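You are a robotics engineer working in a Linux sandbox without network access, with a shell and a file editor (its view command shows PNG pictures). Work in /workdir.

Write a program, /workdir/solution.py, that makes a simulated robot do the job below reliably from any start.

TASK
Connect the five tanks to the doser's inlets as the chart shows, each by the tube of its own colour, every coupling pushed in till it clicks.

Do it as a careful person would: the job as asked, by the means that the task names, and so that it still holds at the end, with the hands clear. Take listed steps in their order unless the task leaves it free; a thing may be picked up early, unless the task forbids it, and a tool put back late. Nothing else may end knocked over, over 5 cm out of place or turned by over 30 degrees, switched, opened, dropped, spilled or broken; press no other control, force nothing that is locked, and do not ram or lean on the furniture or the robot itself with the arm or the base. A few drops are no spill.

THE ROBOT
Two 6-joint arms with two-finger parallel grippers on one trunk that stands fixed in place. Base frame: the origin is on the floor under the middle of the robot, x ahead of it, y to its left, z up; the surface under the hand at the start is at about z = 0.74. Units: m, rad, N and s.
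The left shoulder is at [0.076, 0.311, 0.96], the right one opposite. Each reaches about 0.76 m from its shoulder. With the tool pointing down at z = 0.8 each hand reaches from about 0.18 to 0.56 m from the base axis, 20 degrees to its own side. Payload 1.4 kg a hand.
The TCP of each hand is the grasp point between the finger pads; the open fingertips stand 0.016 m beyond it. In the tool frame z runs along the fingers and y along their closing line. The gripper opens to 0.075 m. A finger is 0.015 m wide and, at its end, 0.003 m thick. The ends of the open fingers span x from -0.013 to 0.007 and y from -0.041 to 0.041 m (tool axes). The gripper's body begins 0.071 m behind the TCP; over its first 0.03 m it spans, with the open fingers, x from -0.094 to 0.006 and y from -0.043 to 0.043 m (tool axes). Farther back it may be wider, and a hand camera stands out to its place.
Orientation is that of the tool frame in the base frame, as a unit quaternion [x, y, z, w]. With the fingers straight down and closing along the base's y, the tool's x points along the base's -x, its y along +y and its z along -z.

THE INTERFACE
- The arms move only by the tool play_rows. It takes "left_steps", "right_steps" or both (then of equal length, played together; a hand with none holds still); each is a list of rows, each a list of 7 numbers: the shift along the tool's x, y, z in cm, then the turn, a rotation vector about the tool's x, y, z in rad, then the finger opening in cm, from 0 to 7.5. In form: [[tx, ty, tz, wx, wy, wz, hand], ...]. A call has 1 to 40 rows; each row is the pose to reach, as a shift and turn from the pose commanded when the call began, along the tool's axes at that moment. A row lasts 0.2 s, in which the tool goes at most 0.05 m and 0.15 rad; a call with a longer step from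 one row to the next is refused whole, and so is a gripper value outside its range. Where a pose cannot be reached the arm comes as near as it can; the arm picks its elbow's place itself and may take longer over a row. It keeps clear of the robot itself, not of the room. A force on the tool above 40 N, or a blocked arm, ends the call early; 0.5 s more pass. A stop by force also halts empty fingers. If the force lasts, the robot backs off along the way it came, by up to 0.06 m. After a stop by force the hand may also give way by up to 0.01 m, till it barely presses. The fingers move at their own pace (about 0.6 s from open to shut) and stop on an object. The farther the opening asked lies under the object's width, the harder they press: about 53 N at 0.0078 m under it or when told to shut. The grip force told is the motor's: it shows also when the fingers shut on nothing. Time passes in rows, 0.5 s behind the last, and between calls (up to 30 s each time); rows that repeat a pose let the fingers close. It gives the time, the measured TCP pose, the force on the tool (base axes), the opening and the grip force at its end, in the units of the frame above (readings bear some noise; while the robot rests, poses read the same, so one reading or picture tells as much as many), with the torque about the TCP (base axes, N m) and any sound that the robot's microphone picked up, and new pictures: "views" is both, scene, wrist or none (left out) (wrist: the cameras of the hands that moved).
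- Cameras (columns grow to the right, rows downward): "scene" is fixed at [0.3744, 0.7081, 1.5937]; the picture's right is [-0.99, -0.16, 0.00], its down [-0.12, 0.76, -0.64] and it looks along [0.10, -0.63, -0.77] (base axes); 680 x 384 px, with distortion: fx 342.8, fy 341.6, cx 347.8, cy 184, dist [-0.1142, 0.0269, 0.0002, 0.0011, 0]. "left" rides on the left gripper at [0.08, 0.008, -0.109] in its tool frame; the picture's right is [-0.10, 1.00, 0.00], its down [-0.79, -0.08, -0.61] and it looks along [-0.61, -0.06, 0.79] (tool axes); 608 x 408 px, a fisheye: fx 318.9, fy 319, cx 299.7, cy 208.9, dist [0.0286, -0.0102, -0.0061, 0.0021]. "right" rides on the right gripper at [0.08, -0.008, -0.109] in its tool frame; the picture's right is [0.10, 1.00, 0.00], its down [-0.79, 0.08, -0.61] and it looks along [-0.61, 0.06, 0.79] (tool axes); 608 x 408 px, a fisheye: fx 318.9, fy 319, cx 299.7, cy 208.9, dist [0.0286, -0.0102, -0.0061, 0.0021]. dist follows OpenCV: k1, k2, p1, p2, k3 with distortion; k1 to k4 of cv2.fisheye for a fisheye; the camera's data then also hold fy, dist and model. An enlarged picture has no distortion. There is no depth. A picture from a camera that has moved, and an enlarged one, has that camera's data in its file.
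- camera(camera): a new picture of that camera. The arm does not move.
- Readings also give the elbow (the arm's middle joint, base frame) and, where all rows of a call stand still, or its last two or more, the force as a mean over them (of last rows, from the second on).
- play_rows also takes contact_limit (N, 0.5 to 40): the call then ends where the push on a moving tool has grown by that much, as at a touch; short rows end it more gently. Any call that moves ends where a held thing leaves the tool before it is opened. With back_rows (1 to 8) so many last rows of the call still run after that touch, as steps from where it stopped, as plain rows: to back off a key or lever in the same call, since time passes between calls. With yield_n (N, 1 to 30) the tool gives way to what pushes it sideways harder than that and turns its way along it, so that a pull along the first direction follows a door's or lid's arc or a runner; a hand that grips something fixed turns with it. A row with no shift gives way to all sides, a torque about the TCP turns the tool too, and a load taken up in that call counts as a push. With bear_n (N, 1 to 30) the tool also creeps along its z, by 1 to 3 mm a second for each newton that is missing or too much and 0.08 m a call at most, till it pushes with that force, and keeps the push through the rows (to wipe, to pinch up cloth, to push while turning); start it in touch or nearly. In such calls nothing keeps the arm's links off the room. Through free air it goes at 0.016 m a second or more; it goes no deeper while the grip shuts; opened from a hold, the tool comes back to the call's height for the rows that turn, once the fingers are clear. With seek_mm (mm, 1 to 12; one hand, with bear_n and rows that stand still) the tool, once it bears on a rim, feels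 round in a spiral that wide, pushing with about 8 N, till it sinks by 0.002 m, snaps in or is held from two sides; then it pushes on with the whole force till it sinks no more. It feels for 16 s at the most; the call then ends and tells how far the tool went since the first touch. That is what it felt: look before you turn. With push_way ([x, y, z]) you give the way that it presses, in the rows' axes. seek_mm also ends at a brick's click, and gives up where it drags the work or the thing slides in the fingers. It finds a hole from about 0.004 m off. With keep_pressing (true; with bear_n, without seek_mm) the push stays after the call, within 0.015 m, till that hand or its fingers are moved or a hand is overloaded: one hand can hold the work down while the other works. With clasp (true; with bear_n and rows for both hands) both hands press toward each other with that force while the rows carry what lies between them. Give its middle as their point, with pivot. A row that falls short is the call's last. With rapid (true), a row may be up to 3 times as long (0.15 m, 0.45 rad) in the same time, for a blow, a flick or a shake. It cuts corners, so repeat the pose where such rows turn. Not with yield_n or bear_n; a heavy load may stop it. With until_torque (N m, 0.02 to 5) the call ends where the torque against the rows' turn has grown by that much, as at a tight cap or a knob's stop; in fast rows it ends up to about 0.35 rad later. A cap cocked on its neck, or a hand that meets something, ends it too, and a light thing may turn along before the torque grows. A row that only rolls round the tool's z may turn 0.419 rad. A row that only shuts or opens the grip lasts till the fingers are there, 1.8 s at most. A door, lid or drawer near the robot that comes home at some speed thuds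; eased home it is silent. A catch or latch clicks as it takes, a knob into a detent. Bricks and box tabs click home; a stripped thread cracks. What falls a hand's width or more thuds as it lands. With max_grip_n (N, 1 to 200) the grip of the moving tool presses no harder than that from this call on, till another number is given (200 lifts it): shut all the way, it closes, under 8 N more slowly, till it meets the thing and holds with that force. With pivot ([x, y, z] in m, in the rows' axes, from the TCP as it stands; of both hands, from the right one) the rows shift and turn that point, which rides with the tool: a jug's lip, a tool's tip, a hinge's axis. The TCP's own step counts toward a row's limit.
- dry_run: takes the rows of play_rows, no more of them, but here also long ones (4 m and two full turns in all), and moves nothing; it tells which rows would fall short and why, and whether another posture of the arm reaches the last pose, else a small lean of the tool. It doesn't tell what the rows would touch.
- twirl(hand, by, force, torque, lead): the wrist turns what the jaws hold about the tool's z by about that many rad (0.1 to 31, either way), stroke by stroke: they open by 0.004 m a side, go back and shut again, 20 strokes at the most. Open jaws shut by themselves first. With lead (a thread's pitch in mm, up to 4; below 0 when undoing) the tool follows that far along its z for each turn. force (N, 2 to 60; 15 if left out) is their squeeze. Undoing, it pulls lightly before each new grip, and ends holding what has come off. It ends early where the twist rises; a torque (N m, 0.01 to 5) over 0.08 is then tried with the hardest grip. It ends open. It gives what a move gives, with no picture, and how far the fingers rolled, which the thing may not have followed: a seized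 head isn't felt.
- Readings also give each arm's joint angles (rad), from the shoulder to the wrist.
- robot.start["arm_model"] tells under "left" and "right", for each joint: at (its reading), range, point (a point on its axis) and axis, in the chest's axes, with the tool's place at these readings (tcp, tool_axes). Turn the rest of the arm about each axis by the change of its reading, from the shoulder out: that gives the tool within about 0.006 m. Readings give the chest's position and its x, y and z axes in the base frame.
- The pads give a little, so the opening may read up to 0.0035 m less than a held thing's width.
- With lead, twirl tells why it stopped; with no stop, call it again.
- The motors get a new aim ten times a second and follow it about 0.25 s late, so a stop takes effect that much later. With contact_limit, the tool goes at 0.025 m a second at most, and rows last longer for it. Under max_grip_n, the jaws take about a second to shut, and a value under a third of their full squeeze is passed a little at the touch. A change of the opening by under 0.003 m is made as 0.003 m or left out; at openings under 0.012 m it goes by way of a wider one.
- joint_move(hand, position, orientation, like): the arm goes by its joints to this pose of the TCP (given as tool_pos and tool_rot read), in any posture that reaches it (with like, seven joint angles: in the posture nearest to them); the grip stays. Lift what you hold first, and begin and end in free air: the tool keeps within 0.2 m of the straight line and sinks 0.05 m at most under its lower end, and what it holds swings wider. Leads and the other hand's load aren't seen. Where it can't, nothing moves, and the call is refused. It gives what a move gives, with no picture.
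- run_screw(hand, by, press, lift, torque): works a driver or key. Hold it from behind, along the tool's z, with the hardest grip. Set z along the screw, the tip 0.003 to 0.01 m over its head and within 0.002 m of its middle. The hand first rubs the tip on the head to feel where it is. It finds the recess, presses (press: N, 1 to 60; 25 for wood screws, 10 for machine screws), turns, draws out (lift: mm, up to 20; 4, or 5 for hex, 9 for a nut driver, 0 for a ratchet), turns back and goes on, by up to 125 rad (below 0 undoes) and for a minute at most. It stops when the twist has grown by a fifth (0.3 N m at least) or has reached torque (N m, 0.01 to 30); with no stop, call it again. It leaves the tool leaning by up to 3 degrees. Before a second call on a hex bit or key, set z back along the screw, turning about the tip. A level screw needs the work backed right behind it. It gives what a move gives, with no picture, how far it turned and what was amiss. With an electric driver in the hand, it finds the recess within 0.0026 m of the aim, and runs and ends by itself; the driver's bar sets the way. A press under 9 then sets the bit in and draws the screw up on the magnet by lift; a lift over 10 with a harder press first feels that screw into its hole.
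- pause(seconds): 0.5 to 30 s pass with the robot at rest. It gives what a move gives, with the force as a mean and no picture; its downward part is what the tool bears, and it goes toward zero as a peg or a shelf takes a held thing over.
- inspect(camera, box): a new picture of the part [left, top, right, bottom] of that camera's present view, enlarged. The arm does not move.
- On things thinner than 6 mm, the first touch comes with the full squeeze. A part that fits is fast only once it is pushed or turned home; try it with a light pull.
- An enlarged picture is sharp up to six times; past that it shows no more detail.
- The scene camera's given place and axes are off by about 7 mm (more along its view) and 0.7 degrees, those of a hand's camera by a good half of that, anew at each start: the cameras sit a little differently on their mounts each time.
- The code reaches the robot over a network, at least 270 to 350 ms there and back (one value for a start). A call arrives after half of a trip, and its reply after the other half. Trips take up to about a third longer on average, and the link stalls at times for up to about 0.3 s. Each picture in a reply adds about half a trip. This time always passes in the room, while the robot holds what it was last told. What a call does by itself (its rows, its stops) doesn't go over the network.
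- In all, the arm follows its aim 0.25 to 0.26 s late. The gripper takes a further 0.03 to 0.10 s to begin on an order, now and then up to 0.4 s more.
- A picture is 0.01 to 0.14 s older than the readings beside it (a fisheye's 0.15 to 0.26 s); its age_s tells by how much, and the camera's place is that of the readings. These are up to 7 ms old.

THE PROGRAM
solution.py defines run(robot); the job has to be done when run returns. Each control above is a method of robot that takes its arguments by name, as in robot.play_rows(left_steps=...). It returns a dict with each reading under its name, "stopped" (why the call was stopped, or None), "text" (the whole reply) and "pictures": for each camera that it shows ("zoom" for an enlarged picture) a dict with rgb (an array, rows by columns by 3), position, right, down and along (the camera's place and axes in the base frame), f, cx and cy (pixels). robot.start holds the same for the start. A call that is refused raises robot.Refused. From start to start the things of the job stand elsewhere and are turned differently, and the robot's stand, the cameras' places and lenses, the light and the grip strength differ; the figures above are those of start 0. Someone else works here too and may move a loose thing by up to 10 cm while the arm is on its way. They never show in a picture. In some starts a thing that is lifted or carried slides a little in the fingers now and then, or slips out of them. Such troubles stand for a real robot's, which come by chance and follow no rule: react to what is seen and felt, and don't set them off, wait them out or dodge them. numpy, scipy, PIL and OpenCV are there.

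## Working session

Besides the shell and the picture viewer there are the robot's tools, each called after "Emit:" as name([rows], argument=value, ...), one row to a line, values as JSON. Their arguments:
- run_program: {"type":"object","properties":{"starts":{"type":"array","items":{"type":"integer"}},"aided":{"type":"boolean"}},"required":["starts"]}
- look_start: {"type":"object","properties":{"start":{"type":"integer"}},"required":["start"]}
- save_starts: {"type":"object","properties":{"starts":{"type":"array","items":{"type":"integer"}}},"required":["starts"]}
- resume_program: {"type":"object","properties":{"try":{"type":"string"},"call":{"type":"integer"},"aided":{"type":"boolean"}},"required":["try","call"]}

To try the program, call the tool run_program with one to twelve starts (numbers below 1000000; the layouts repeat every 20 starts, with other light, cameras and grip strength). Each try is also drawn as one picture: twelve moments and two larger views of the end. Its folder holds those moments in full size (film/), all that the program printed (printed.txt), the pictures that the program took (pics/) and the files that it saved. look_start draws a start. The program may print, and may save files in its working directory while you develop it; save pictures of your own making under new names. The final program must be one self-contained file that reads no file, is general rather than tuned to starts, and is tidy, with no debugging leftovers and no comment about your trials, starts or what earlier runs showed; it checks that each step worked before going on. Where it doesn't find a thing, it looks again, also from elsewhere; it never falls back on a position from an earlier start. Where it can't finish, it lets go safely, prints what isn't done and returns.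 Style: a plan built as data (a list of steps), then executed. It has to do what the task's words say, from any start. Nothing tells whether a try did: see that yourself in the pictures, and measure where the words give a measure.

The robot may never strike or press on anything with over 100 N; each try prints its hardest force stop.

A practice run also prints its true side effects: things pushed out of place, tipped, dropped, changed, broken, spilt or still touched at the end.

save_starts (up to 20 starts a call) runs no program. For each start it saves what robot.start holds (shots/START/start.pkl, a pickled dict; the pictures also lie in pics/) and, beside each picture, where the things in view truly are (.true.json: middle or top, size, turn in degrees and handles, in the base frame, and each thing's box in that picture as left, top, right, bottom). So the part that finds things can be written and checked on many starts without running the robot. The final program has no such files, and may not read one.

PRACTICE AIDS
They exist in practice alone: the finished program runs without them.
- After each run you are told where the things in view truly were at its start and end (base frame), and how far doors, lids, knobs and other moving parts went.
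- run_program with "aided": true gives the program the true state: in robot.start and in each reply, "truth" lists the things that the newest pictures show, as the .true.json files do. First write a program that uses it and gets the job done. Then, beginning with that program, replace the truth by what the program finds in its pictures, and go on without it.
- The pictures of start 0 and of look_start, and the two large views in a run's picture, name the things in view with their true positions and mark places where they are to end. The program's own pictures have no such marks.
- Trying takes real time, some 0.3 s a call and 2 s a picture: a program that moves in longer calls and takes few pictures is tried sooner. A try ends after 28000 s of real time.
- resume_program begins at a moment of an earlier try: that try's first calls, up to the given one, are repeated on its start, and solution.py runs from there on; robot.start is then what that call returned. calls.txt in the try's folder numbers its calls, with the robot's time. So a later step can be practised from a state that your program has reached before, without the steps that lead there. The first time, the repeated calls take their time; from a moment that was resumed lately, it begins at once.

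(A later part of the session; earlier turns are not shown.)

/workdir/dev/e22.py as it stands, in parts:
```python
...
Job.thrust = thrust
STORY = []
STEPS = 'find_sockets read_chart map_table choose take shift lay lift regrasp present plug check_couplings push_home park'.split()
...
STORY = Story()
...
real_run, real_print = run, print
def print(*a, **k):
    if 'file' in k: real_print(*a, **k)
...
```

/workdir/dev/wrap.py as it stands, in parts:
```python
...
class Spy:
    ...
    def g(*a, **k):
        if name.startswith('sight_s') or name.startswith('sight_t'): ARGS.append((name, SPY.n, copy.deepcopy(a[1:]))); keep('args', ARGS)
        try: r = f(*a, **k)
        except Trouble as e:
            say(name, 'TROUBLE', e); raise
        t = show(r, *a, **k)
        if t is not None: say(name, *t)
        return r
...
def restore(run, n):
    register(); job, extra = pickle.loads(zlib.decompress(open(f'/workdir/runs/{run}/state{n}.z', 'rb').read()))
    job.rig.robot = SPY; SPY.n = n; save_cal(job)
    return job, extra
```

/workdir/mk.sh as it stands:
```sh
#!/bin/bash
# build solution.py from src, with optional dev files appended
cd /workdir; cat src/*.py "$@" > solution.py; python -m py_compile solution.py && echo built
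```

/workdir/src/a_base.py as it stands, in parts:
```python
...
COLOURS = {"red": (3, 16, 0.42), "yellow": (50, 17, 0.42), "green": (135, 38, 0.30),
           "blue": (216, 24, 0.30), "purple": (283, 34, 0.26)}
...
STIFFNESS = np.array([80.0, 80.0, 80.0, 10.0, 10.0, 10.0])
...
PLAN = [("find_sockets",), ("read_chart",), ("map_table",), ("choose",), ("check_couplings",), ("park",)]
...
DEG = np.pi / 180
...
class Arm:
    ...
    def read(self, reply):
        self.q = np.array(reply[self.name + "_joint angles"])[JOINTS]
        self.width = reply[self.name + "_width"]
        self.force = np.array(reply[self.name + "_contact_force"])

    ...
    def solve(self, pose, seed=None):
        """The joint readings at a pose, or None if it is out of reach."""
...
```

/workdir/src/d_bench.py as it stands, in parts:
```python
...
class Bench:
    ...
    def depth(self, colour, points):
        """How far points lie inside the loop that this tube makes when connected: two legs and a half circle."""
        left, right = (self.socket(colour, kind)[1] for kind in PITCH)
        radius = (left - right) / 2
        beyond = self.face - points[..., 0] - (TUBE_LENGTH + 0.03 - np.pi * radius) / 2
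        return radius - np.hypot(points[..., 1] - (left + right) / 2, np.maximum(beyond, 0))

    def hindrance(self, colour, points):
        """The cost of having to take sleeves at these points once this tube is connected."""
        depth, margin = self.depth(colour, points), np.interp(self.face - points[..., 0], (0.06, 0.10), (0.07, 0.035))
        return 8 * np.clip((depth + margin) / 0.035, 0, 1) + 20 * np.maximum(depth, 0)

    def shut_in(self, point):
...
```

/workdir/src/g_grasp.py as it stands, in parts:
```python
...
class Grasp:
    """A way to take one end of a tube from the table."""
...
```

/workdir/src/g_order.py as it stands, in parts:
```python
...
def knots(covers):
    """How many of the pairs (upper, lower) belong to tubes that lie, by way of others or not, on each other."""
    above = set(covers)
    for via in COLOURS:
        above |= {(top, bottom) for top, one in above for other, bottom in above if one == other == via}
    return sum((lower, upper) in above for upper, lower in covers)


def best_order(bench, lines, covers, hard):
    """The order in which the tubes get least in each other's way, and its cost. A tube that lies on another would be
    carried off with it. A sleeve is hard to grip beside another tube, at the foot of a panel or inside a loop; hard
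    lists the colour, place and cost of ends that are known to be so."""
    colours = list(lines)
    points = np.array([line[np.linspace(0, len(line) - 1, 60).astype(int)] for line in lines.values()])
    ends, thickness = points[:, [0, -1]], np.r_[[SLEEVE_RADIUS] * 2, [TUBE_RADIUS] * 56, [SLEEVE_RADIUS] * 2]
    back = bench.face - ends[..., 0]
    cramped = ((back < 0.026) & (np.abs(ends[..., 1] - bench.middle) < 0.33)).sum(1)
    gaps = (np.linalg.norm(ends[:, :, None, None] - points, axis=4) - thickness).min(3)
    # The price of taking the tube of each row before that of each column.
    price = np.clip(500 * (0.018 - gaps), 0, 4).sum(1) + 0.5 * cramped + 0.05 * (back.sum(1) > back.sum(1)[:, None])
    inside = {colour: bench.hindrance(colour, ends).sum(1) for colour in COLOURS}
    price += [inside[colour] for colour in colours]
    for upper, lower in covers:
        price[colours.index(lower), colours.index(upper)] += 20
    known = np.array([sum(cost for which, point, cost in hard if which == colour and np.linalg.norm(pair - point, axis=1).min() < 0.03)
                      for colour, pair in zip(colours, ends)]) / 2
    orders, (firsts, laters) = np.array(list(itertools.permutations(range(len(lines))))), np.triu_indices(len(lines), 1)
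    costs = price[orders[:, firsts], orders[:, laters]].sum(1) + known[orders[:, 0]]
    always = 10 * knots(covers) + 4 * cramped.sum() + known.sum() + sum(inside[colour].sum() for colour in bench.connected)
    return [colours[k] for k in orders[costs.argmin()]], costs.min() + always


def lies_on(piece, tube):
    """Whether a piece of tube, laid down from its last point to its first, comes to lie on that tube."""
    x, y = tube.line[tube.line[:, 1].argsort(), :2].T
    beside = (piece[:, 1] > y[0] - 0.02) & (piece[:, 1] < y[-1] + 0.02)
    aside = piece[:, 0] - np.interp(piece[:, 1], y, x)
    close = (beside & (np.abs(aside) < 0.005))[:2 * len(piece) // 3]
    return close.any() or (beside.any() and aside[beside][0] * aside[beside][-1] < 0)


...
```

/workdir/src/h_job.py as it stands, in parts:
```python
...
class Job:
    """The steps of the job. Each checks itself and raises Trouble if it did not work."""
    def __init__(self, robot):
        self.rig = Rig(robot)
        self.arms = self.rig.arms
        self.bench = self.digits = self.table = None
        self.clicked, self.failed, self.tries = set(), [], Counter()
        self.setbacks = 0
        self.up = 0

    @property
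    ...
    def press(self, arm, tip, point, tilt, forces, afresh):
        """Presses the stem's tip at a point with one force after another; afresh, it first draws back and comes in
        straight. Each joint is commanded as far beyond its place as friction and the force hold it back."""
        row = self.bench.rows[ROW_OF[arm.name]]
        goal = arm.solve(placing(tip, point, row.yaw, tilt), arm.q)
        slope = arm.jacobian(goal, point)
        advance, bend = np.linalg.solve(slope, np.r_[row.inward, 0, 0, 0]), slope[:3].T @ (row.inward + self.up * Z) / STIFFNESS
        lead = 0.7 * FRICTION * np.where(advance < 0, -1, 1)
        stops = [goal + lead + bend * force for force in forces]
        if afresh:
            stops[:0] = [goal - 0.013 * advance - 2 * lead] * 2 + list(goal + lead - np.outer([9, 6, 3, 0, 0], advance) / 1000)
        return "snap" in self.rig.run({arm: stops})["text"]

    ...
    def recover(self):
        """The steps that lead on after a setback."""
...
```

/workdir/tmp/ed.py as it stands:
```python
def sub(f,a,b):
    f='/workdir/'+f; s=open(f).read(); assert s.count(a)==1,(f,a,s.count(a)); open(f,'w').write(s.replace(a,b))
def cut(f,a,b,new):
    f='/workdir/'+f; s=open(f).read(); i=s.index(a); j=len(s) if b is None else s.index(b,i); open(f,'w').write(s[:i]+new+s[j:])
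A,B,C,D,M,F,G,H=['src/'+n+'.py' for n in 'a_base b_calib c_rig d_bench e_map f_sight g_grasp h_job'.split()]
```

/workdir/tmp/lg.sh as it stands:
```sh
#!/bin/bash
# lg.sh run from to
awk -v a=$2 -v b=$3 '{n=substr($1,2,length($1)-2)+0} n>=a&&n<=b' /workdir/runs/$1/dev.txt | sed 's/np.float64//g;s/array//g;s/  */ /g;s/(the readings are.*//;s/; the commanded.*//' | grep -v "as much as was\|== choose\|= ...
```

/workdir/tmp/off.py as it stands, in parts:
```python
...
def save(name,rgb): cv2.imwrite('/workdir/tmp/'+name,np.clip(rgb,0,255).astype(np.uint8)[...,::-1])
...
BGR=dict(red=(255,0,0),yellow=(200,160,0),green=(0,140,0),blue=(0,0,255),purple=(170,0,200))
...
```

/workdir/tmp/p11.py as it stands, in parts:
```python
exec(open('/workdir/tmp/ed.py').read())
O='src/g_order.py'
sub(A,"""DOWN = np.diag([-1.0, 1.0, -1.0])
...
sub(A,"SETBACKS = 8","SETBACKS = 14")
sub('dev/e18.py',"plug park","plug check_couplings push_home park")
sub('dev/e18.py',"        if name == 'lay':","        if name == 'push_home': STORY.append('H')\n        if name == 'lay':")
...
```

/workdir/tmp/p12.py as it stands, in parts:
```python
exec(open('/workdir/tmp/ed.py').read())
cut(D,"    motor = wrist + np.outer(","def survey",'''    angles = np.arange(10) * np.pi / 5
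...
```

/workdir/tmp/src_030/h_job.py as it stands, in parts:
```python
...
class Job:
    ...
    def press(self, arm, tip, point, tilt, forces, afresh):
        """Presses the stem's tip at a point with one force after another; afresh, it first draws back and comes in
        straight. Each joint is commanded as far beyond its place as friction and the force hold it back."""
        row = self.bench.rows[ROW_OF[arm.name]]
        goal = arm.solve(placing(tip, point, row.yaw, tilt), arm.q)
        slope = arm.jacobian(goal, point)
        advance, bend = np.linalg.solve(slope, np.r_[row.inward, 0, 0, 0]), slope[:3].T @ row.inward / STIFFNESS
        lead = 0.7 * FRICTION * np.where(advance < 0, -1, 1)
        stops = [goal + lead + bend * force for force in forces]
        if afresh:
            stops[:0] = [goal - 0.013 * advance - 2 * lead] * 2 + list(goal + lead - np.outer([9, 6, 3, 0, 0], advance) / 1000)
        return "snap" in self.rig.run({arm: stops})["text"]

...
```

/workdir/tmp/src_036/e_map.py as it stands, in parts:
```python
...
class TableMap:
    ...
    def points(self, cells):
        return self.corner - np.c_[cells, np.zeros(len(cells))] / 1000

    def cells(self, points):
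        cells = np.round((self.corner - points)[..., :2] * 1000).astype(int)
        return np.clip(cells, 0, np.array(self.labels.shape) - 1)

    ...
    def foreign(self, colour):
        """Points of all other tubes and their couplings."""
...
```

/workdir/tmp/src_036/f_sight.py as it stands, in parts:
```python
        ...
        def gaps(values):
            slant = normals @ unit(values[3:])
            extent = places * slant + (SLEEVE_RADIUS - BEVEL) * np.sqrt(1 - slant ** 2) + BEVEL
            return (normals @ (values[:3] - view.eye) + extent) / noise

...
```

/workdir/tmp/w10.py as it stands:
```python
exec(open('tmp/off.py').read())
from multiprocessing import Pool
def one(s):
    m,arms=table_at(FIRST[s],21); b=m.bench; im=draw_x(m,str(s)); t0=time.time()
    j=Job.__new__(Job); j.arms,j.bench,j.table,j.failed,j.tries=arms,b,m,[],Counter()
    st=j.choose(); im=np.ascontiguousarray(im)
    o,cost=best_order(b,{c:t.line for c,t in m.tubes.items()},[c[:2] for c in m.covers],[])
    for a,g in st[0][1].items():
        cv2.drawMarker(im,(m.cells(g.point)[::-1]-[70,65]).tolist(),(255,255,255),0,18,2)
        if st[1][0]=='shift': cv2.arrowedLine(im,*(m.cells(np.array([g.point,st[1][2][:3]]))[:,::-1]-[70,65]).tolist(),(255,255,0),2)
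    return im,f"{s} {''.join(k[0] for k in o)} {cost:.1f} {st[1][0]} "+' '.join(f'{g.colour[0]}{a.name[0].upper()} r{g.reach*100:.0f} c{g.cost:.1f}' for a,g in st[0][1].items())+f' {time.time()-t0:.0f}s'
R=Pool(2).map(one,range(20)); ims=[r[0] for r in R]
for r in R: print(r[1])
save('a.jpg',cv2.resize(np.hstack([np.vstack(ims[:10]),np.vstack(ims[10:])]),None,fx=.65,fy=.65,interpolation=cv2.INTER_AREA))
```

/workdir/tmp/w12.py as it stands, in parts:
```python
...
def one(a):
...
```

View /workdir/tmp/a.jpg

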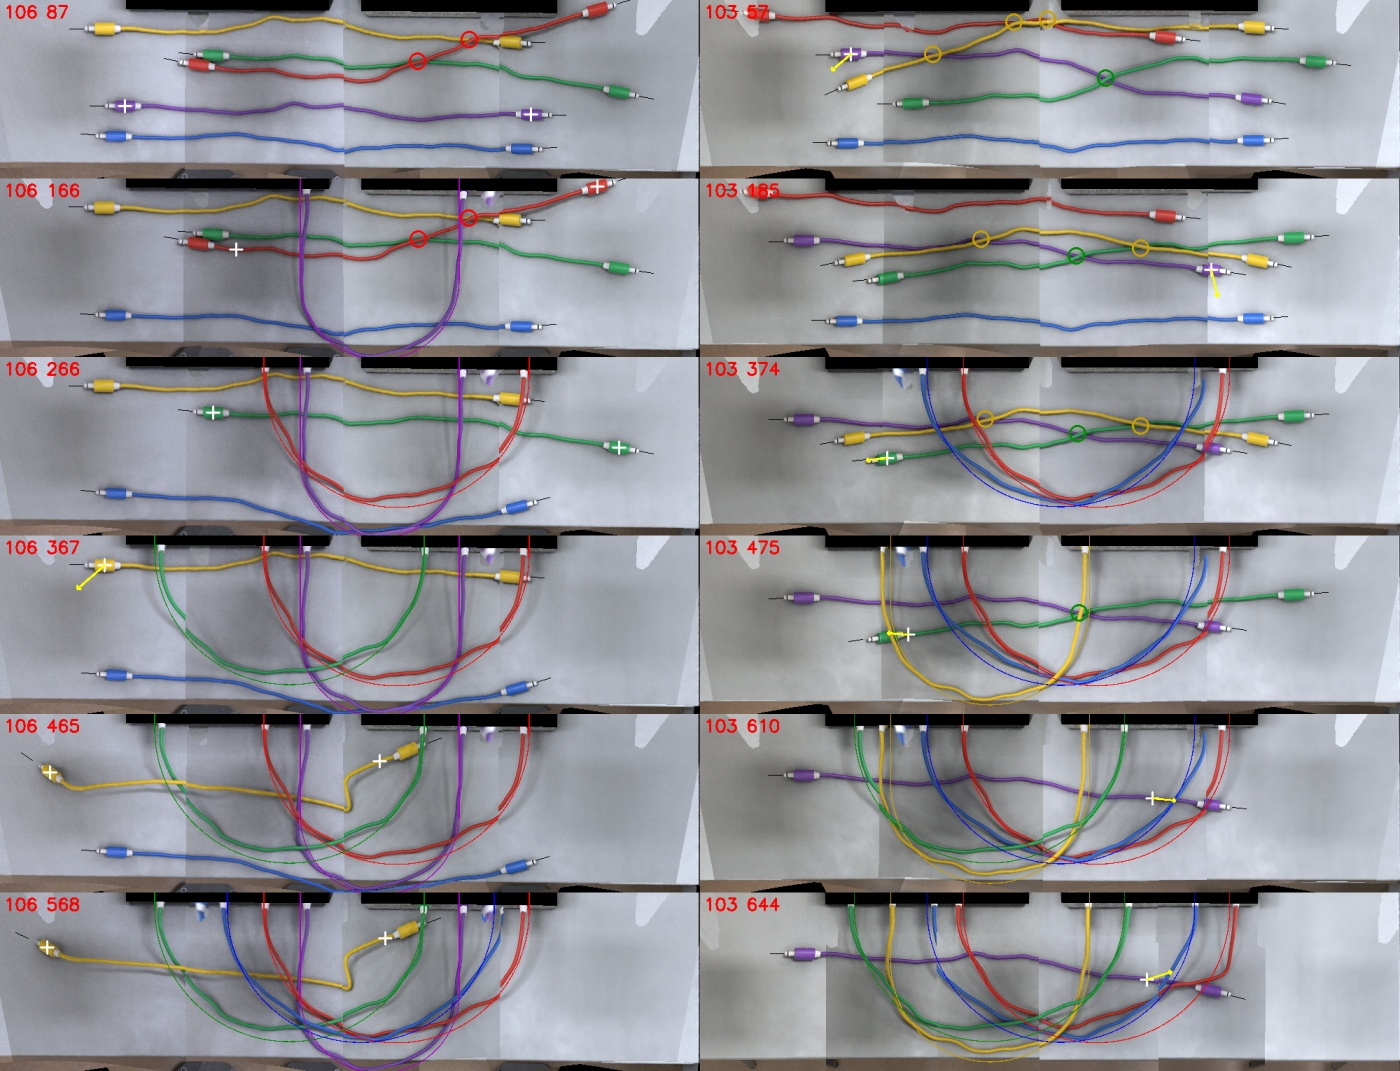

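```bash
cd /workdir && python - <<'E'
exec(open('/workdir/tmp/ed.py').read())
O='src/g_order.py'
sub(O,'''    inside = {colour: bench.hindrance(colour, ends).sum(1) for colour in COLOURS}
    price += [inside[colour] for colour in colours]
''','''    inside = {colour: bench.hindrance(colour, ends).sum(1) for colour in COLOURS}
''')
sub(O,'''    costs = price[orders[:, firsts], orders[:, laters]].sum(1) + known[orders[:, 0]]
''','''    pairs = orders[:, firsts], orders[:, laters]
    # An end that a later loop would shut in can still be shifted before that.
    shut = np.array([inside[colour] for colour in colours])[pairs] / (1 + firsts)
    costs = (price[pairs] + shut).sum(1) + known[orders[:, 0]]
''')
E
python tmp/w12.py 036_start106:25,57,87,166,266 036_start103:25,57,88,120,153,185,296; cp tmp/a.jpg tmp/b.jpg; python tmp/w10.py
```

```text
036_start106 25 prgyb 14.6 shift gL r14 c4.0 2s
036_start106 57 prgyb 13.8 shift gL r12 c3.1 2s
036_start106 87 prgyb 4.5 lift pL r0 c-1.0 pR r0 c0.4 2s
036_start106 166 rgyb 9.1 lift rL r6 c2.3 rR r0 c0.0 5s
036_start106 266 gyb 8.6 lift gL r0 c0.9 gR r0 c0.0 4s
036_start103 25 yrbgp 80.0 shift yL r0 c12.2 2s
036_start103 57 yrbgp 17.3 shift gL r0 c0.0 2s
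036_start103 88 gyrbp 12.0 shift gL r0 c0.0 2s
036_start103 120 rbygp 5.6 shift gL r0 c0.0 2s
036_start103 153 rbygp 9.8 shift pR r0 c0.0 2s
036_start103 185 rbygp 9.0 shift pR r0 c1.7 2s
036_start103 296 bygp 9.4 shift pR r5 c4.1 2s
0 pbgyr 16.0 shift gL r0 c2.2 2s
1 gyprb 77.8 shift yL r9 c2.8 2s
2 brgpy 14.5 shift gL r0 c0.0 2s
3 yrbgp 80.3 shift yL r0 c10.1 2s
4 pgbyr 14.3 shift bL r4 c3.3 3s
5 bpygr 2.9 shift yL r0 c0.5 2s
6 prgyb 14.2 shift gL r14 c3.9 2s
7 yrpgb 59.0 shift rR r0 c0.4 3s
8 pgryb 13.7 shift yL r4 c3.0 2s
9 gpyrb 19.5 shift yL r0 c0.9 2s
10 prygb 11.9 shift yL r0 c1.5 2s
11 prybg 2.5 lift pL r0 c0.0 pR r0 c0.4 2s
12 rgbpy 12.5 shift bL r0 c0.4 2s
13 pygbr 9.3 shift gL r22 c4.6 2s
14 brgyp 52.8 shift gL r21 c4.5 2s
15 ybprg 87.9 shift yR r0 c0.4 2s
16 ygprb 9.6 shift yL r0 c2.2 2s
17 rpbgy 11.4 shift pR r0 c1.6 2s
18 rgpby 21.8 shift rR r18 c4.5 2s
19 pyrbg 7.5 shift gL r0 c0.0 2s
```

View /workdir/tmp/b.jpg

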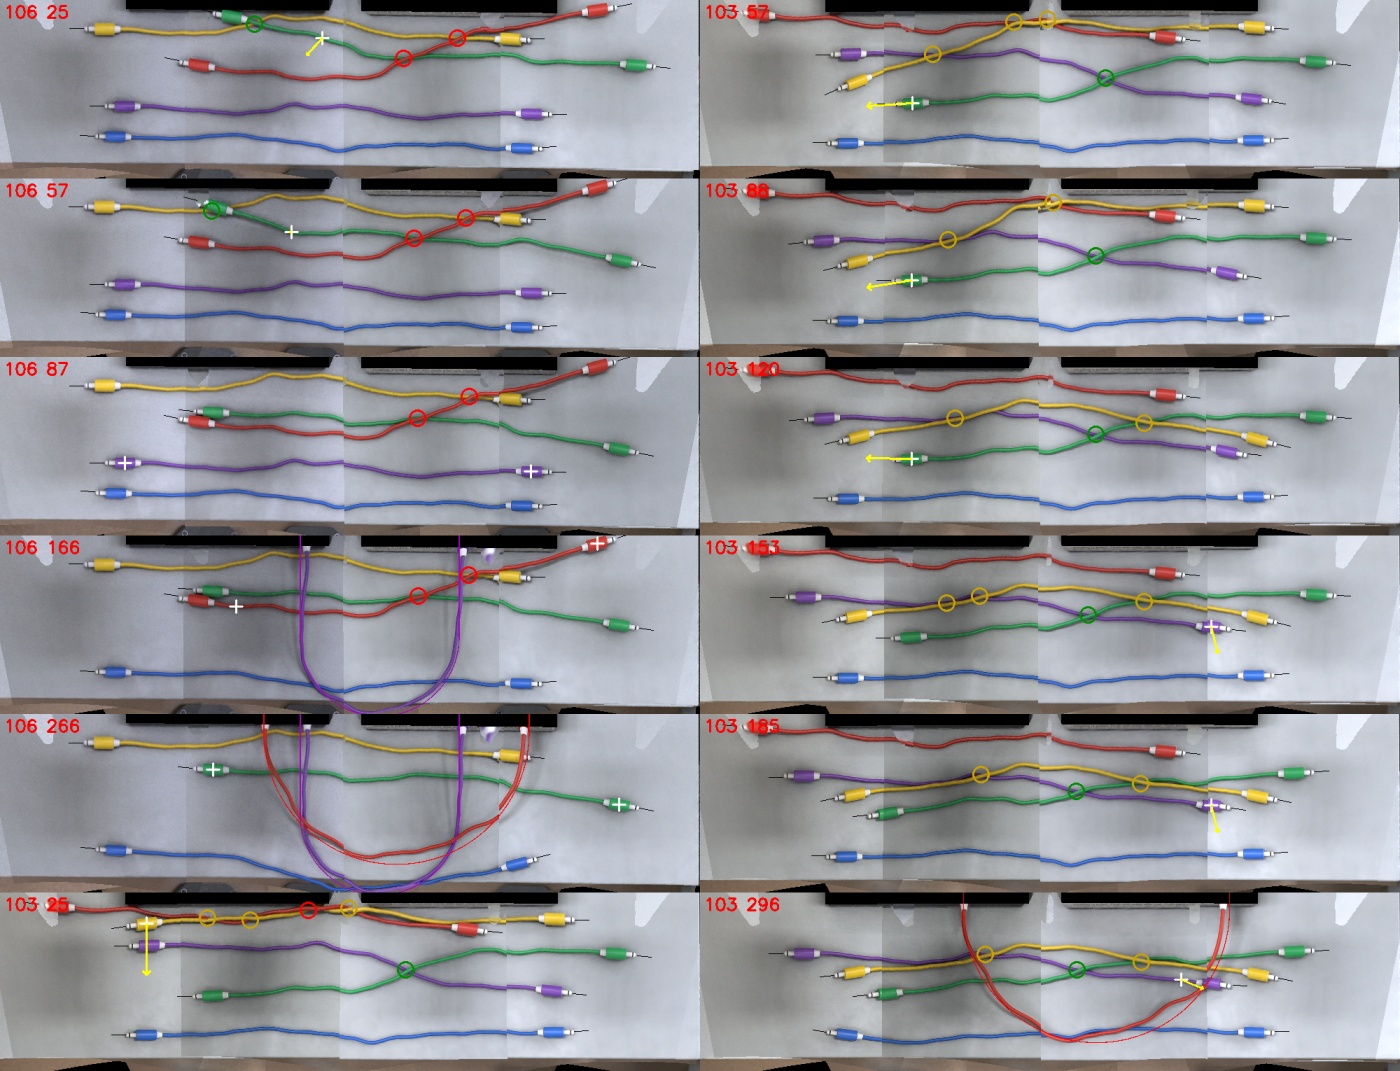

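View /workdir/tmp/a.jpg

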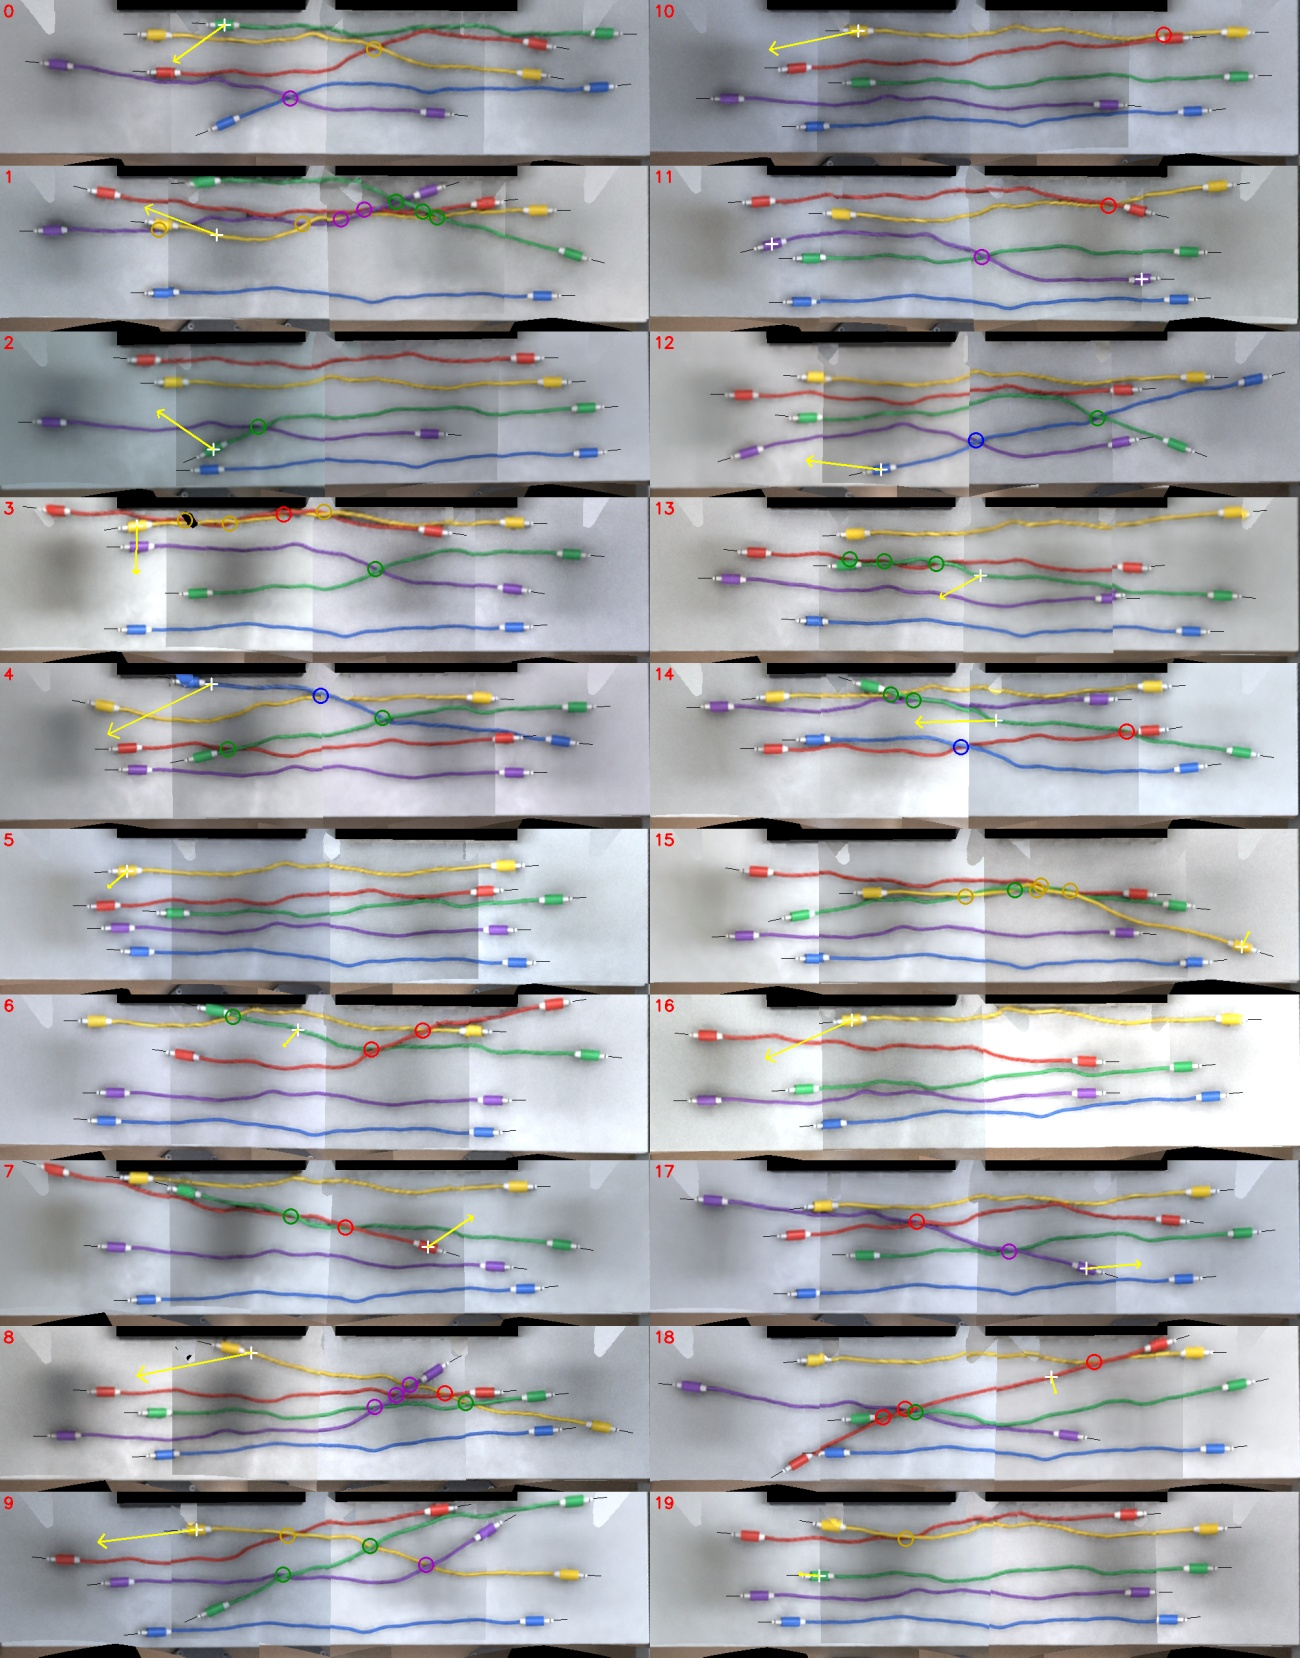

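```bash
cd /workdir && cat > tmp/w13.py <<'E'
src=open('tmp/w12.py').read().split('J=[')[0]; exec(src)
_b=best_shift
def best_shift(arm,g,t,h):
    r=_b(arm,g,t,h); print(arm.name,g.colour,'r',g.reach,'c%.1f'%g.cost,'after %.1f'%r[0],None if r[1] is None else (r[1][:2]-g.point[:2])*1000); return r
_o=Job.plan_shift
def ps(j,c,h): print('cost',c,h); return _o(j,c,h)
Job.plan_shift=ps
for n in sys.argv[2].split(','): print(one((sys.argv[1],int(n)))[1])
E
python tmp/w13.py 036_start106 87,166
```

```text
cost 4.487012443983565 []
left red r 0.05500000000000001 c2.4 after 4.6 [-17.7   4.3]
left yellow r 0.0 c0.0 after 4.7 [-35.3  -2.4]
left green r 0.035 c2.4 after 6.4 [ 16.7 106.6]
left blue r 0.0 c0.0 after 4.6 [-0.3 29.5]
left purple r 0.0 c0.0 after 4.6 [28.1 -0.8]
right red r 0.0 c0.0 after 4.8 [-68.5 -12.1]
right yellow r 0.11500000000000002 c4.5 after 3.3 [-10.4 -91.3]
right green r 0.0 c0.0 after 4.6 [33.4 -3.9]
right blue r 0.0 c0.4 after 4.7 [ 12.9 -33.7]
right purple r 0.0 c0.4 after 4.7 [  1.9 -34.7]
036_start106 87 prgyb 4.5 lift pL r0 c-1.0 pR r0 c0.4 2s
cost 9.085445056177763 []
left red r 0.05500000000000001 c2.3 after 8.8 [-14.7  -1.4]
left yellow r 0.0 c0.0 after 9.3 [-36.1  -2.4]
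left green r 0.035 c2.4 after 10.2 [ 12.2 103.1]
left blue r 0.0 c0.0 after 9.3 [30.  -4.3]
right red r 0.0 c0.0 after 9.4 [-66.1  -4.2]
right yellow r 0.11500000000000002 c6.7 after inf None
right green r 0.0 c0.0 after 9.2 [29.5 -2.7]
right blue r 0.0 c0.4 after 9.3 [28.9  0.4]
036_start106 166 rgyb 9.1 lift rL r6 c2.3 rR r0 c0.0 5s
```

```bash
cd /workdir && cat > tmp/w14.py <<'E'
src=open('tmp/w12.py').read().split('J=[')[0]; exec(src)
_c=Grasp.clearance
def cl(g,arm,b,m=0.12):
    r=_c(g,arm,b,m)
    if g.colour=='yellow' and arm.side<0 and g.reach<.05: print(g.reach,g.flipped,round(g.lean/DEG),g.opening,'%.1f'%g.cost,round(r*1000,1))
    return r
Grasp.clearance=cl
_s=side_gap
def side_gap(f,p,y,l=0.016):
    r=_s(f,p,y,l)
    if l==0.016 and abs(p[0]-.418)<.01 and -.15<p[1]<-.03: print('gap',p*1000,r*1000)
    return r
print(one((sys.argv[1],int(sys.argv[2])))[1])
E
python tmp/w14.py 036_start106 87
```

```text
gap [ 423.2 -141.3  742.5] 3.505325206549389
gap [ 420.4 -131.7  742.5] 2.0439229357497997
gap [ 418.6 -122.   742.5] 2.1783041695726233
gap [ 418.6 -112.   742.5] 2.683447760525728
gap [ 417.7 -102.   742.5] 0.05745216849615414
gap [414.3 -92.7 742.5] 0.108841018903531
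gap [409.8 -83.7 742.5] 0.017535155897551898
gap [ 411.6 -145.9  747.5] 3.59017629458709
gap [ 412.6 -112.4  742.5] 1.2099155352367303
gap [ 412.6 -102.4  742.5] 0.17149514321667064
gap [413.7 -92.5 742.5] 0.04537143961957489
gap [415.1 -82.6 742.5] 0.007102119077041237
gap [414.6 -72.7 742.5] 1.7120802074969723
gap [415.3 -62.7 742.5] 6.102634837098332
gap [416.8 -52.8 742.5] 13.650574796199107
gap [417.6 -42.9 742.5] 19.295839103183766
gap [417.6 -32.9 742.5] 21.98808792257303
036_start106 87 prgyb 4.5 lift pL r0 c-1.0 pR r0 c0.4 2s
```

```bash
cd /workdir && cat > tmp/w15.py <<'E'
src=open('tmp/w12.py').read().split('J=[')[0]; exec(src)
T=[]
_o=Job.choose
def ch(j): T.append(j.table); return []
Job.choose=ch
one((sys.argv[1],int(sys.argv[2]))); m=T[0]
c=m.cells(np.array([float(sys.argv[3]),float(sys.argv[4]),0])); sl=np.s_[c[0]-45:c[0]+45,c[1]-70:c[1]+70]
a=np.clip(m.rgb*1.15,0,255).astype(np.uint8); b=a*0+200
for k,col in enumerate(COLOURS): b[m.labels==k]=BGR[col]
f=a*0+200; f[tuple(m.cells(m.foreign(sys.argv[5])).T)]=0
save('a.jpg',cv2.resize(np.hstack([a[sl],b[sl],f[sl]]),None,fx=3,fy=3,interpolation=cv2.INTER_NEAREST))
E
python tmp/w15.py 036_start106 87 .412 -.146 yellow
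```

```text
(no output)
```

View /workdir/tmp/a.jpg

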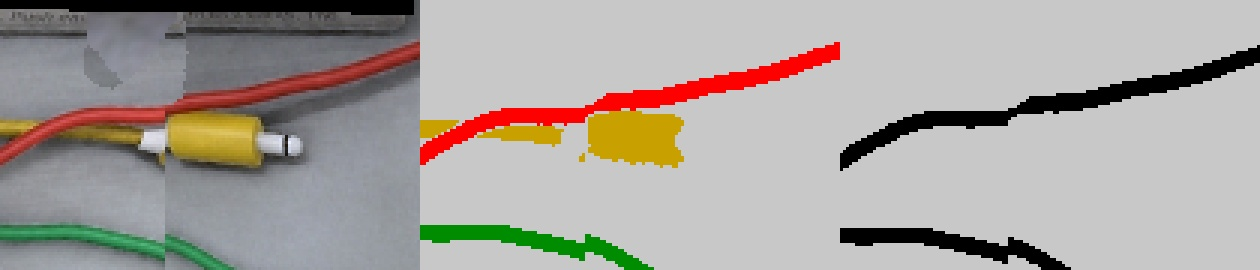

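```bash
cd /workdir && python - <<'E'
exec(open('/workdir/tmp/ed.py').read())
O='src/g_order.py'; DB='src/d_bench.py'
cut(O,'    gaps = (np.linalg.norm(ends','def lies_on(','''    gaps = (np.linalg.norm(ends[:, :, None, None] - points, axis=4) - thickness).min(3)
    # The price of taking the tube of each row before that of each column.
    price = np.clip(500 * (0.018 - gaps), 0, 4).sum(1) + 0.5 * cramped + 0.05 * (back.sum(1) > back.sum(1)[:, None])
    for upper, lower in covers:
        price[colours.index(lower), colours.index(upper)] += 20
    known = np.array([sum(cost for which, point, cost in hard if which == colour and np.linalg.norm(pair - point, axis=1).min() < 0.03)
                      for colour, pair in zip(colours, ends)]) / 2
    turns = np.arange(len(lines))
    orders = np.array(list(itertools.permutations(turns)))
    # An end that a loop would shut in can be shifted before that, unless a tube lies against it till then.
    against = (gaps.transpose(2, 0, 1) < 0.014) & (turns != turns[:, None])[..., None]
    stuck = np.logical_or.accumulate(against[orders[:, ::-1]], axis=1)[:, ::-1]
    shut = np.array([bench.hindrance(colour, ends) for colour in colours])[orders]
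    shut *= np.where(stuck, 1, 0.7 / (1 + turns)[:, None, None])
    costs = ((price[orders] + shut.sum(3)) * (orders.argsort(1)[:, None] > turns[:, None])).sum((1, 2)) + known[orders[:, 0]]
    always = 10 * knots(covers) + 4 * cramped.sum() + known.sum()
    always += sum(bench.hindrance(colour, ends).sum() for colour in bench.connected)
    return [colours[k] for k in orders[costs.argmin()]], costs.min() + always


''')
sub(DB,'''        depth, margin = self.depth(colour, points), np.interp(self.face - points[..., 0], (0.06, 0.10), (0.07, 0.035))
        return 8 * np.clip((depth + margin) / 0.035, 0, 1) + 20 * np.maximum(depth, 0)
''','''        depth, near = self.depth(colour, points), np.interp(self.face - points[..., 0], (0.06, 0.10), (1, 0))
        return (8 + 4 * near) * np.clip(depth / 0.035 + 1 + near, 0, 1) + 20 * np.maximum(depth, 0)
''')
E
python tmp/w13.py 036_start106 87,166;  python tmp/w10.py
```

```text
cost 12.724024887967133 []
left red r 0.05500000000000001 c2.4 after 12.9 [-17.7   4.3]
left yellow r 0.0 c0.0 after 13.0 [-35.3  -2.4]
left green r 0.035 c2.4 after 14.7 [ 16.7 106.6]
left blue r 0.0 c0.0 after 12.9 [-0.3 29.5]
left purple r 0.0 c0.0 after 12.9 [28.1 -0.8]
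right red r 0.0 c0.0 after 4.9 [-68.5 -12.1]
right yellow r 0.11500000000000002 c4.5 after 3.4 [-10.4 -91.3]
right green r 0.0 c0.0 after 12.9 [33.4 -3.9]
right blue r 0.0 c0.4 after 12.9 [ 12.9 -33.7]
right purple r 0.0 c0.4 after 12.9 [  1.9 -34.7]
036_start106 87 prgyb 12.7 shift rR r0 c0.0 3s
cost 13.085445056177761 []
left red r 0.05500000000000001 c2.3 after 12.8 [-14.7  -1.4]
left yellow r 0.0 c0.0 after 13.3 [-36.1  -2.4]
left green r 0.035 c2.4 after 14.2 [ 12.2 103.1]
left blue r 0.0 c0.0 after 13.3 [30.  -4.3]
right red r 0.0 c0.0 after 10.6 [-134.6   16.8]
right yellow r 0.11500000000000002 c6.7 after inf None
right green r 0.0 c0.0 after 13.2 [29.5 -2.7]
right blue r 0.0 c0.4 after 13.3 [28.9  0.4]
036_start106 166 rgyb 13.1 shift rR r0 c0.0 5s
0 pbgyr 15.2 shift gL r0 c2.2 3s
1 gyprb 80.6 shift yL r9 c2.8 3s
2 brygp 10.5 shift gL r0 c0.0 2s
3 yrbgp 78.0 shift yL r0 c10.1 3s
4 pgbyr 14.5 shift bL r4 c3.3 3s
5 bpygr 2.2 shift yL r0 c0.5 2s
6 rgybp 27.5 shift gL r14 c3.9 3s
7 yrgbp 63.0 shift rR r0 c0.4 3s
8 pgryb 13.7 shift yL r4 c3.0 2s
9 gpyrb 19.7 shift yL r0 c0.9 3s
10 prygb 11.1 shift yL r0 c1.5 2s
11 prybg 2.4 lift pL r0 c0.0 pR r0 c0.4 3s
12 yrgbp 9.8 shift bL r0 c0.4 2s
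13 pgybr 9.8 shift gL r22 c4.6 2s
14 gypbr 55.9 shift gL r21 c4.5 2s
15 pybrg 87.9 shift yR r0 c0.4 3s
16 ygprb 8.3 shift yL r0 c2.2 2s
17 rpygb 8.3 shift pR r0 c1.6 2s
18 rbygp 18.4 shift rR r18 c4.5 2s
19 pyrbg 6.9 shift gL r0 c0.0 2s
```

```bash
cd /workdir && cat > dev/res.py <<'E'

def run(robot):
    global SPY
    SPY = Spy(robot)
    name, n = min((abs(float(l.split()[2]) - robot.start['clock']), l.split()[:2]) for l in open('/workdir/tmp/resume.txt'))[1]
    old = restore(name, int(n))[0]
    if not hasattr(old, 'tries'): old.tries = Counter()
    old.up = 0
    SPY.r.__dict__
    global Job, PLAN
    job, plan = old, PLAN[2:]
    try:
        while plan:
            name, *arguments = plan.pop(0)
            try: plan[:0] = getattr(job, name)(*arguments) or []
            except Trouble as trouble:
                if job.setbacks >= 9: break
                plan = job.recover()
    except Exception: STORY.append(traceback.format_exc()[-600:])
    real_print(len(job.bench.connected), SPY.n, *STORY)
E
sed -i '/SPY.r.__dict__/d;/global Job, PLAN/d' dev/res.py
cat > tmp/addres.sh <<'E'
#!/bin/bash
# addres.sh run n
echo "$1 $2 $(awk -v n=$2 '$1==n{print $2}' /workdir/runs/$1/calls.txt)" >> /workdir/tmp/resume.txt
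E
bash tmp/addres.sh 036_start103 742; bash tmp/addres.sh 036_start103 610; bash tmp/addres.sh 036_start106 720; cat tmp/resume.txt
python - <<'E'
exec(open('/workdir/tmp/ed.py').read())
sub(H,'        self.up = 0\n','')
sub(H,'slope[:3].T @ (row.inward + self.up * Z) / STIFFNESS','slope[:3].T @ row.inward / STIFFNESS')
s=open('dev/e22.py').read(); open('dev/e18.py','w').write('\n'+s[s.index('STORY = []'):])
E
./mk.sh dev/wrap.py dev/e18.py dev/res.py
```

```text
036_start103 742 1176.8
036_start103 610 979.4
036_start106 720 1153.7
built
```

```bash
cd /workdir && python - <<'E'
exec(open('/workdir/tmp/ed.py').read())
sub(H,'''        advance, bend = np.linalg.solve(slope, np.r_[row.inward, 0, 0, 0]), slope[:3].T @ row.inward / STIFFNESS
''','''        advance = np.linalg.solve(slope, np.r_[row.inward, 0, 0, 0])
        bend = slope[:3].T @ (row.inward - SLANT * Z) / STIFFNESS
''')
sub(A,'''TILTS = ''','''# A push aims this much downward, against the hand's riding up.
SLANT = 0.1
TILTS = ''')
E
./mk.sh dev/wrap.py dev/e18.py dev/res.py; bash tmp/lg.sh 036_start107 762 796 200;  bash tmp/lg.sh 036_start104 175 225 200 | grep -v "sight_sl"
```

```text
built
[764] sight_sleeve r [ 339.3 -396.1 748.4] -82 true None
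[769] grip [('r', 0.0133, ([ 332.8, -385.6, 755.1]), 47)]
[772] == present
[777] sight_held [-2.4 0.1 12.3] tilt 46.5 yaw 0.2 at [400.1 218. 789.3] true None
[778] sight_held [-2.5 0.9 12. ] tilt 45.2 yaw 0.1 at [ 403.7 -163.3 791.4] true None
[779] == plug
[780] press 7 False 47 aim [456.1 218.7 778.1] at [455.2 219.1 777.2] [-8.6 -0.2 0. ]
[781] sight_hole [455.1 222.1 796.3] [-0. 3.4 6.2]
[781] sight_held [-1.2 -0. 13.4] tilt 53.8 yaw -0.3 at [430.1 218.9 775.3] true None
[782] press 7 False 54 aim [457.1 221.7 797. ] at [455. 220.9 793.9] [-5.9 0.4 -1.3]
[782] up -0.12
[783] press 7 False 54 aim [457.1 222.5 798.7] at [454.6 223.3 795.9] [-10.1 -0.2 1.2]
[783] up -0.12
[784] press 7 False 54 aim [457.1 221.7 799. ] at [454.7 220.2 796.3] [-8.9 0.4 1.4]
[784] up -0.12
[785] press 7 False 54 aim [457.1 222.9 801.5] at [455.1 222.7 799.2] [-9.3 0.5 0.4]
[785] up -0.12
[786] press 7 False 54 aim [457.1 222.5 796.3] at [456.1 222.8 793.3] [-7. -0.2 -2.3]
[786] up -0.12
[787] press 7 False 54 aim [457.1 224.5 799.1] at [454.5 225.3 796.5] [-9.7 0.1 1. ]
[787] up -0.12
[788] press 7 False 54 aim [457.2 219. 799. ] at [454.7 218.8 795.9] [-8.8 0. 0.8]
[788] up -0.12
[789] press 7 False 54 aim [457.1 222. 804.4] at [455.6 222.9 803.3] [-10.7 0.4 3.3]
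[789] up -0.12
[790] press 7 False 54 aim [457.1 221.5 793. ] at [457.9 222.2 792.2] [-7.9 0.5 0.4]
[790] up -0.12
[791] press 24 False 54 aim [468.1 221.5 793. ] at [460.3 221.9 789.6] [-12. 0. 12.4]
[792] press 31 False 54 aim [468.1 221.5 793. ] at [460.7 221.8 789.9] [-15.2 1.4 13.8]
[793] !! ['stopped in row 7 (left hand): the force on the tool passed its limit at 46 N 
[793] press 31 False 59 aim [468.1 221.5 793. ] at [459.5 222.2 791.7] [ 0. -2.8 1. ]
[794] press 31 False 51 aim [468.1 221.5 793. ] at [461.6 221.9 789.6] [-14.6 1.5 11.9]
[795] !! ['stopped in row 9 (left hand): the force on the tool passed its limit at 48 N 
[795] press 31 False 61 aim [468.1 221.5 793. ] at [459.2 222.2 793.4] [ 1.8 -1.9 0.3]
[796] !! ['stopped in row 9 (left hand): the force on the tool passed its limit at 40 N 
[796] press 34 False 56 aim [468.1 221.5 793. ] at [460.1 221.8 792.5] [-4.2 -1.1 2.8]
[796] END the blue coupling did not click into the rack
[175] !! ['heard: snap']
[175] press 24 True 48 aim [515.5 169.9 791.4] at [515.2 170.2 790.9] [-6.2 1.1 4.8]
[176] press 20 False 48 aim [515.5 169.9 791.4] at [515.2 170.2 790.9] [-3.9 0.2 2.7]
[179] == plug
[180] press 7 False 44 aim [503.7 -60.6 777.5] at [500.1 -62.3 775. ] [-9.2 -0.8 0.9]
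[181] press 7 False 44 aim [500.1 -59.5 779.3] at [500.6 -61.2 779.2] [-8.5 -1.2 0.2]
[182] sight_hole [500.6 -61.6 791.9] [ 0. -1. 2.4]
[182] sight_held [-1. 2.4 14.2] tilt 46.5 yaw 1.3 at [474. -61.8 779.7] true None
[183] press 7 False 46 aim [502.6 -60.1 792.5] at [500.4 -60.9 789.2] [-5.3 -0.3 -2.3]
[183] up -0.0
[184] press 7 False 46 aim [502.6 -60.6 794.4] at [499. -61.7 791.4] [-7.5 -0.3 -1.4]
[184] up -0.0
[185] press 7 False 46 aim [502.6 -60.5 794.8] at [499.2 -60.3 791.7] [-8.1 0.1 -1.7]
[185] up -0.0
[186] press 7 False 46 aim [502.6 -61.5 797.4] at [498.8 -62.4 795. ] [-10.6 -0.2 1.8]
[186] up -0.0
[187] press 7 False 46 aim [502.6 -61. 792. ] at [501. -60.3 789.7] [-7. 0.1 -1.7]
[187] up -0.0
[188] press 7 False 46 aim [502.6 -59.4 794.3] at [499.5 -59.6 791.2] [-6.4 -0.5 -2.3]
[188] up -0.0
[189] press 7 False 46 aim [502.6 -64.1 794.8] at [498.5 -66.3 791.8] [-8.9 -0.6 0.2]
[189] up -0.0
[190] press 7 False 46 aim [502.6 -60.1 799.9] at [499. -61.8 797.5] [-10.7 -1.2 0.4]
[190] up -0.0
[191] press 7 False 46 aim [502.6 -60. 789.5] at [502.7 -59.3 789.7] [-7.2 -0.4 -0.9]
[191] up -0.0
[192] press 24 False 46 aim [513.6 -59.9 789.5] at [506.4 -58.7 788.7] [-5. -1.2 2.3]
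[193] !! ['stopped in row 11 (right hand): the arm was blocked
[193] press 31 False 46 aim [513.6 -59.9 789.5] at [506.4 -59.6 789.3] [ 2.4 1.8 -7.3]
[194] !! ['heard: snap', 'stopped in row 11 (right hand): the arm was blocked
[194] press 31 True 51 aim [513.6 -59.9 789.5] at [511. -58.8 792.1] [ 1.1 -0.4 -3.3]
[195] press 20 False 49 aim [513.6 -59.9 789.5] at [511.2 -58.1 791. ] [-5.3 -0.3 3.8]
[209] plan_shift 10.4 [('green', 9)] ['green [392 196] yaw 106 reach 10 F t0 l10 o12 c9.1'] [358.4 317. ] 106
[209] == take
[212] sight_tube l [2.7 0.8 0. ] 0
[216] sight_tube l [-0.3 -0.1 0. ] 0
[220] grip [('l', 0.0033, ([394.5, 198. , 757.8]), 0)]
[223] == shift
```

Emit:
resume_program(try="036_start103", call=742)

```text
start 103: the program ran to its end; ended at 1844 s after 426 calls; force stops 2, the hardest at 40 N; side effects: none; picture: runs/037_start103/film.png
truly, at the start (base frame, m): green tube middle [0.411, -0.051, 0.744]; green coupling middle [0.373, 0.239, 0.747], turned 3.0 degrees; green coupling middle [0.434, -0.34, 0.747], turned -4.0 degrees; yellow tube middle [0.488, 0.04, 0.746]; yellow coupling middle [0.477, 0.332, 0.748], turned 6.0 degrees; yellow coupling middle [0.482, -0.253, 0.748], turned -2.0 degrees; blue tube middle [0.32, 0.04, 0.743]; blue coupling middle [0.318, 0.333, 0.747], turned 0.0 degrees; blue coupling middle [0.322, -0.253, 0.747], turned 0.0 degrees; red tube middle [0.491, 0.164, 0.745]; red coupling middle [0.502, 0.456, 0.748], turned -3.0 degrees; red coupling middle [0.47, -0.127, 0.748], turned -8.0 degrees; purple tube middle [0.424, 0.038, 0.743]; purple coupling middle [0.446, 0.328, 0.747], turned 1.0 degrees; purple coupling middle [0.38, -0.25, 0.747], turned -7.0 degrees
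truly, at the end (base frame, m): green tube middle [0.376, 0.128, 0.763]; green coupling middle [0.494, 0.319, 0.79], turned -90.0 degrees; green coupling middle [0.494, -0.065, 0.79], turned 90.0 degrees; yellow tube middle [0.361, 0.129, 0.758]; yellow coupling middle [0.494, 0.267, 0.79], turned -90.0 degrees; yellow coupling middle [0.494, -0.015, 0.79], turned 90.0 degrees; blue tube middle [0.38, 0.028, 0.76]; blue coupling middle [0.494, 0.215, 0.79], turned -90.0 degrees; blue coupling middle [0.494, -0.165, 0.79], turned 90.0 degrees; red tube middle [0.388, -0.023, 0.759]; red coupling middle [0.494, 0.163, 0.79], turned -89.0 degrees; red coupling middle [0.494, -0.215, 0.79], turned 90.0 degrees; purple tube middle [0.395, -0.053, 0.786]; purple coupling middle [0.494, 0.11, 0.79], turned 91.0 degrees; purple coupling middle [0.494, -0.115, 0.79], turned -90.0 degrees
5 1168 sp p P [865 plug: the purple coupling did not click into the doser] L p [933 regrasp: the purple coupling is not seen where it was] p [976 regrasp: the purple coupling is not seen where it was] p [1032 regrasp: the purple tube has moved] p [1068 regrasp: the purple tube has moved] p P
```

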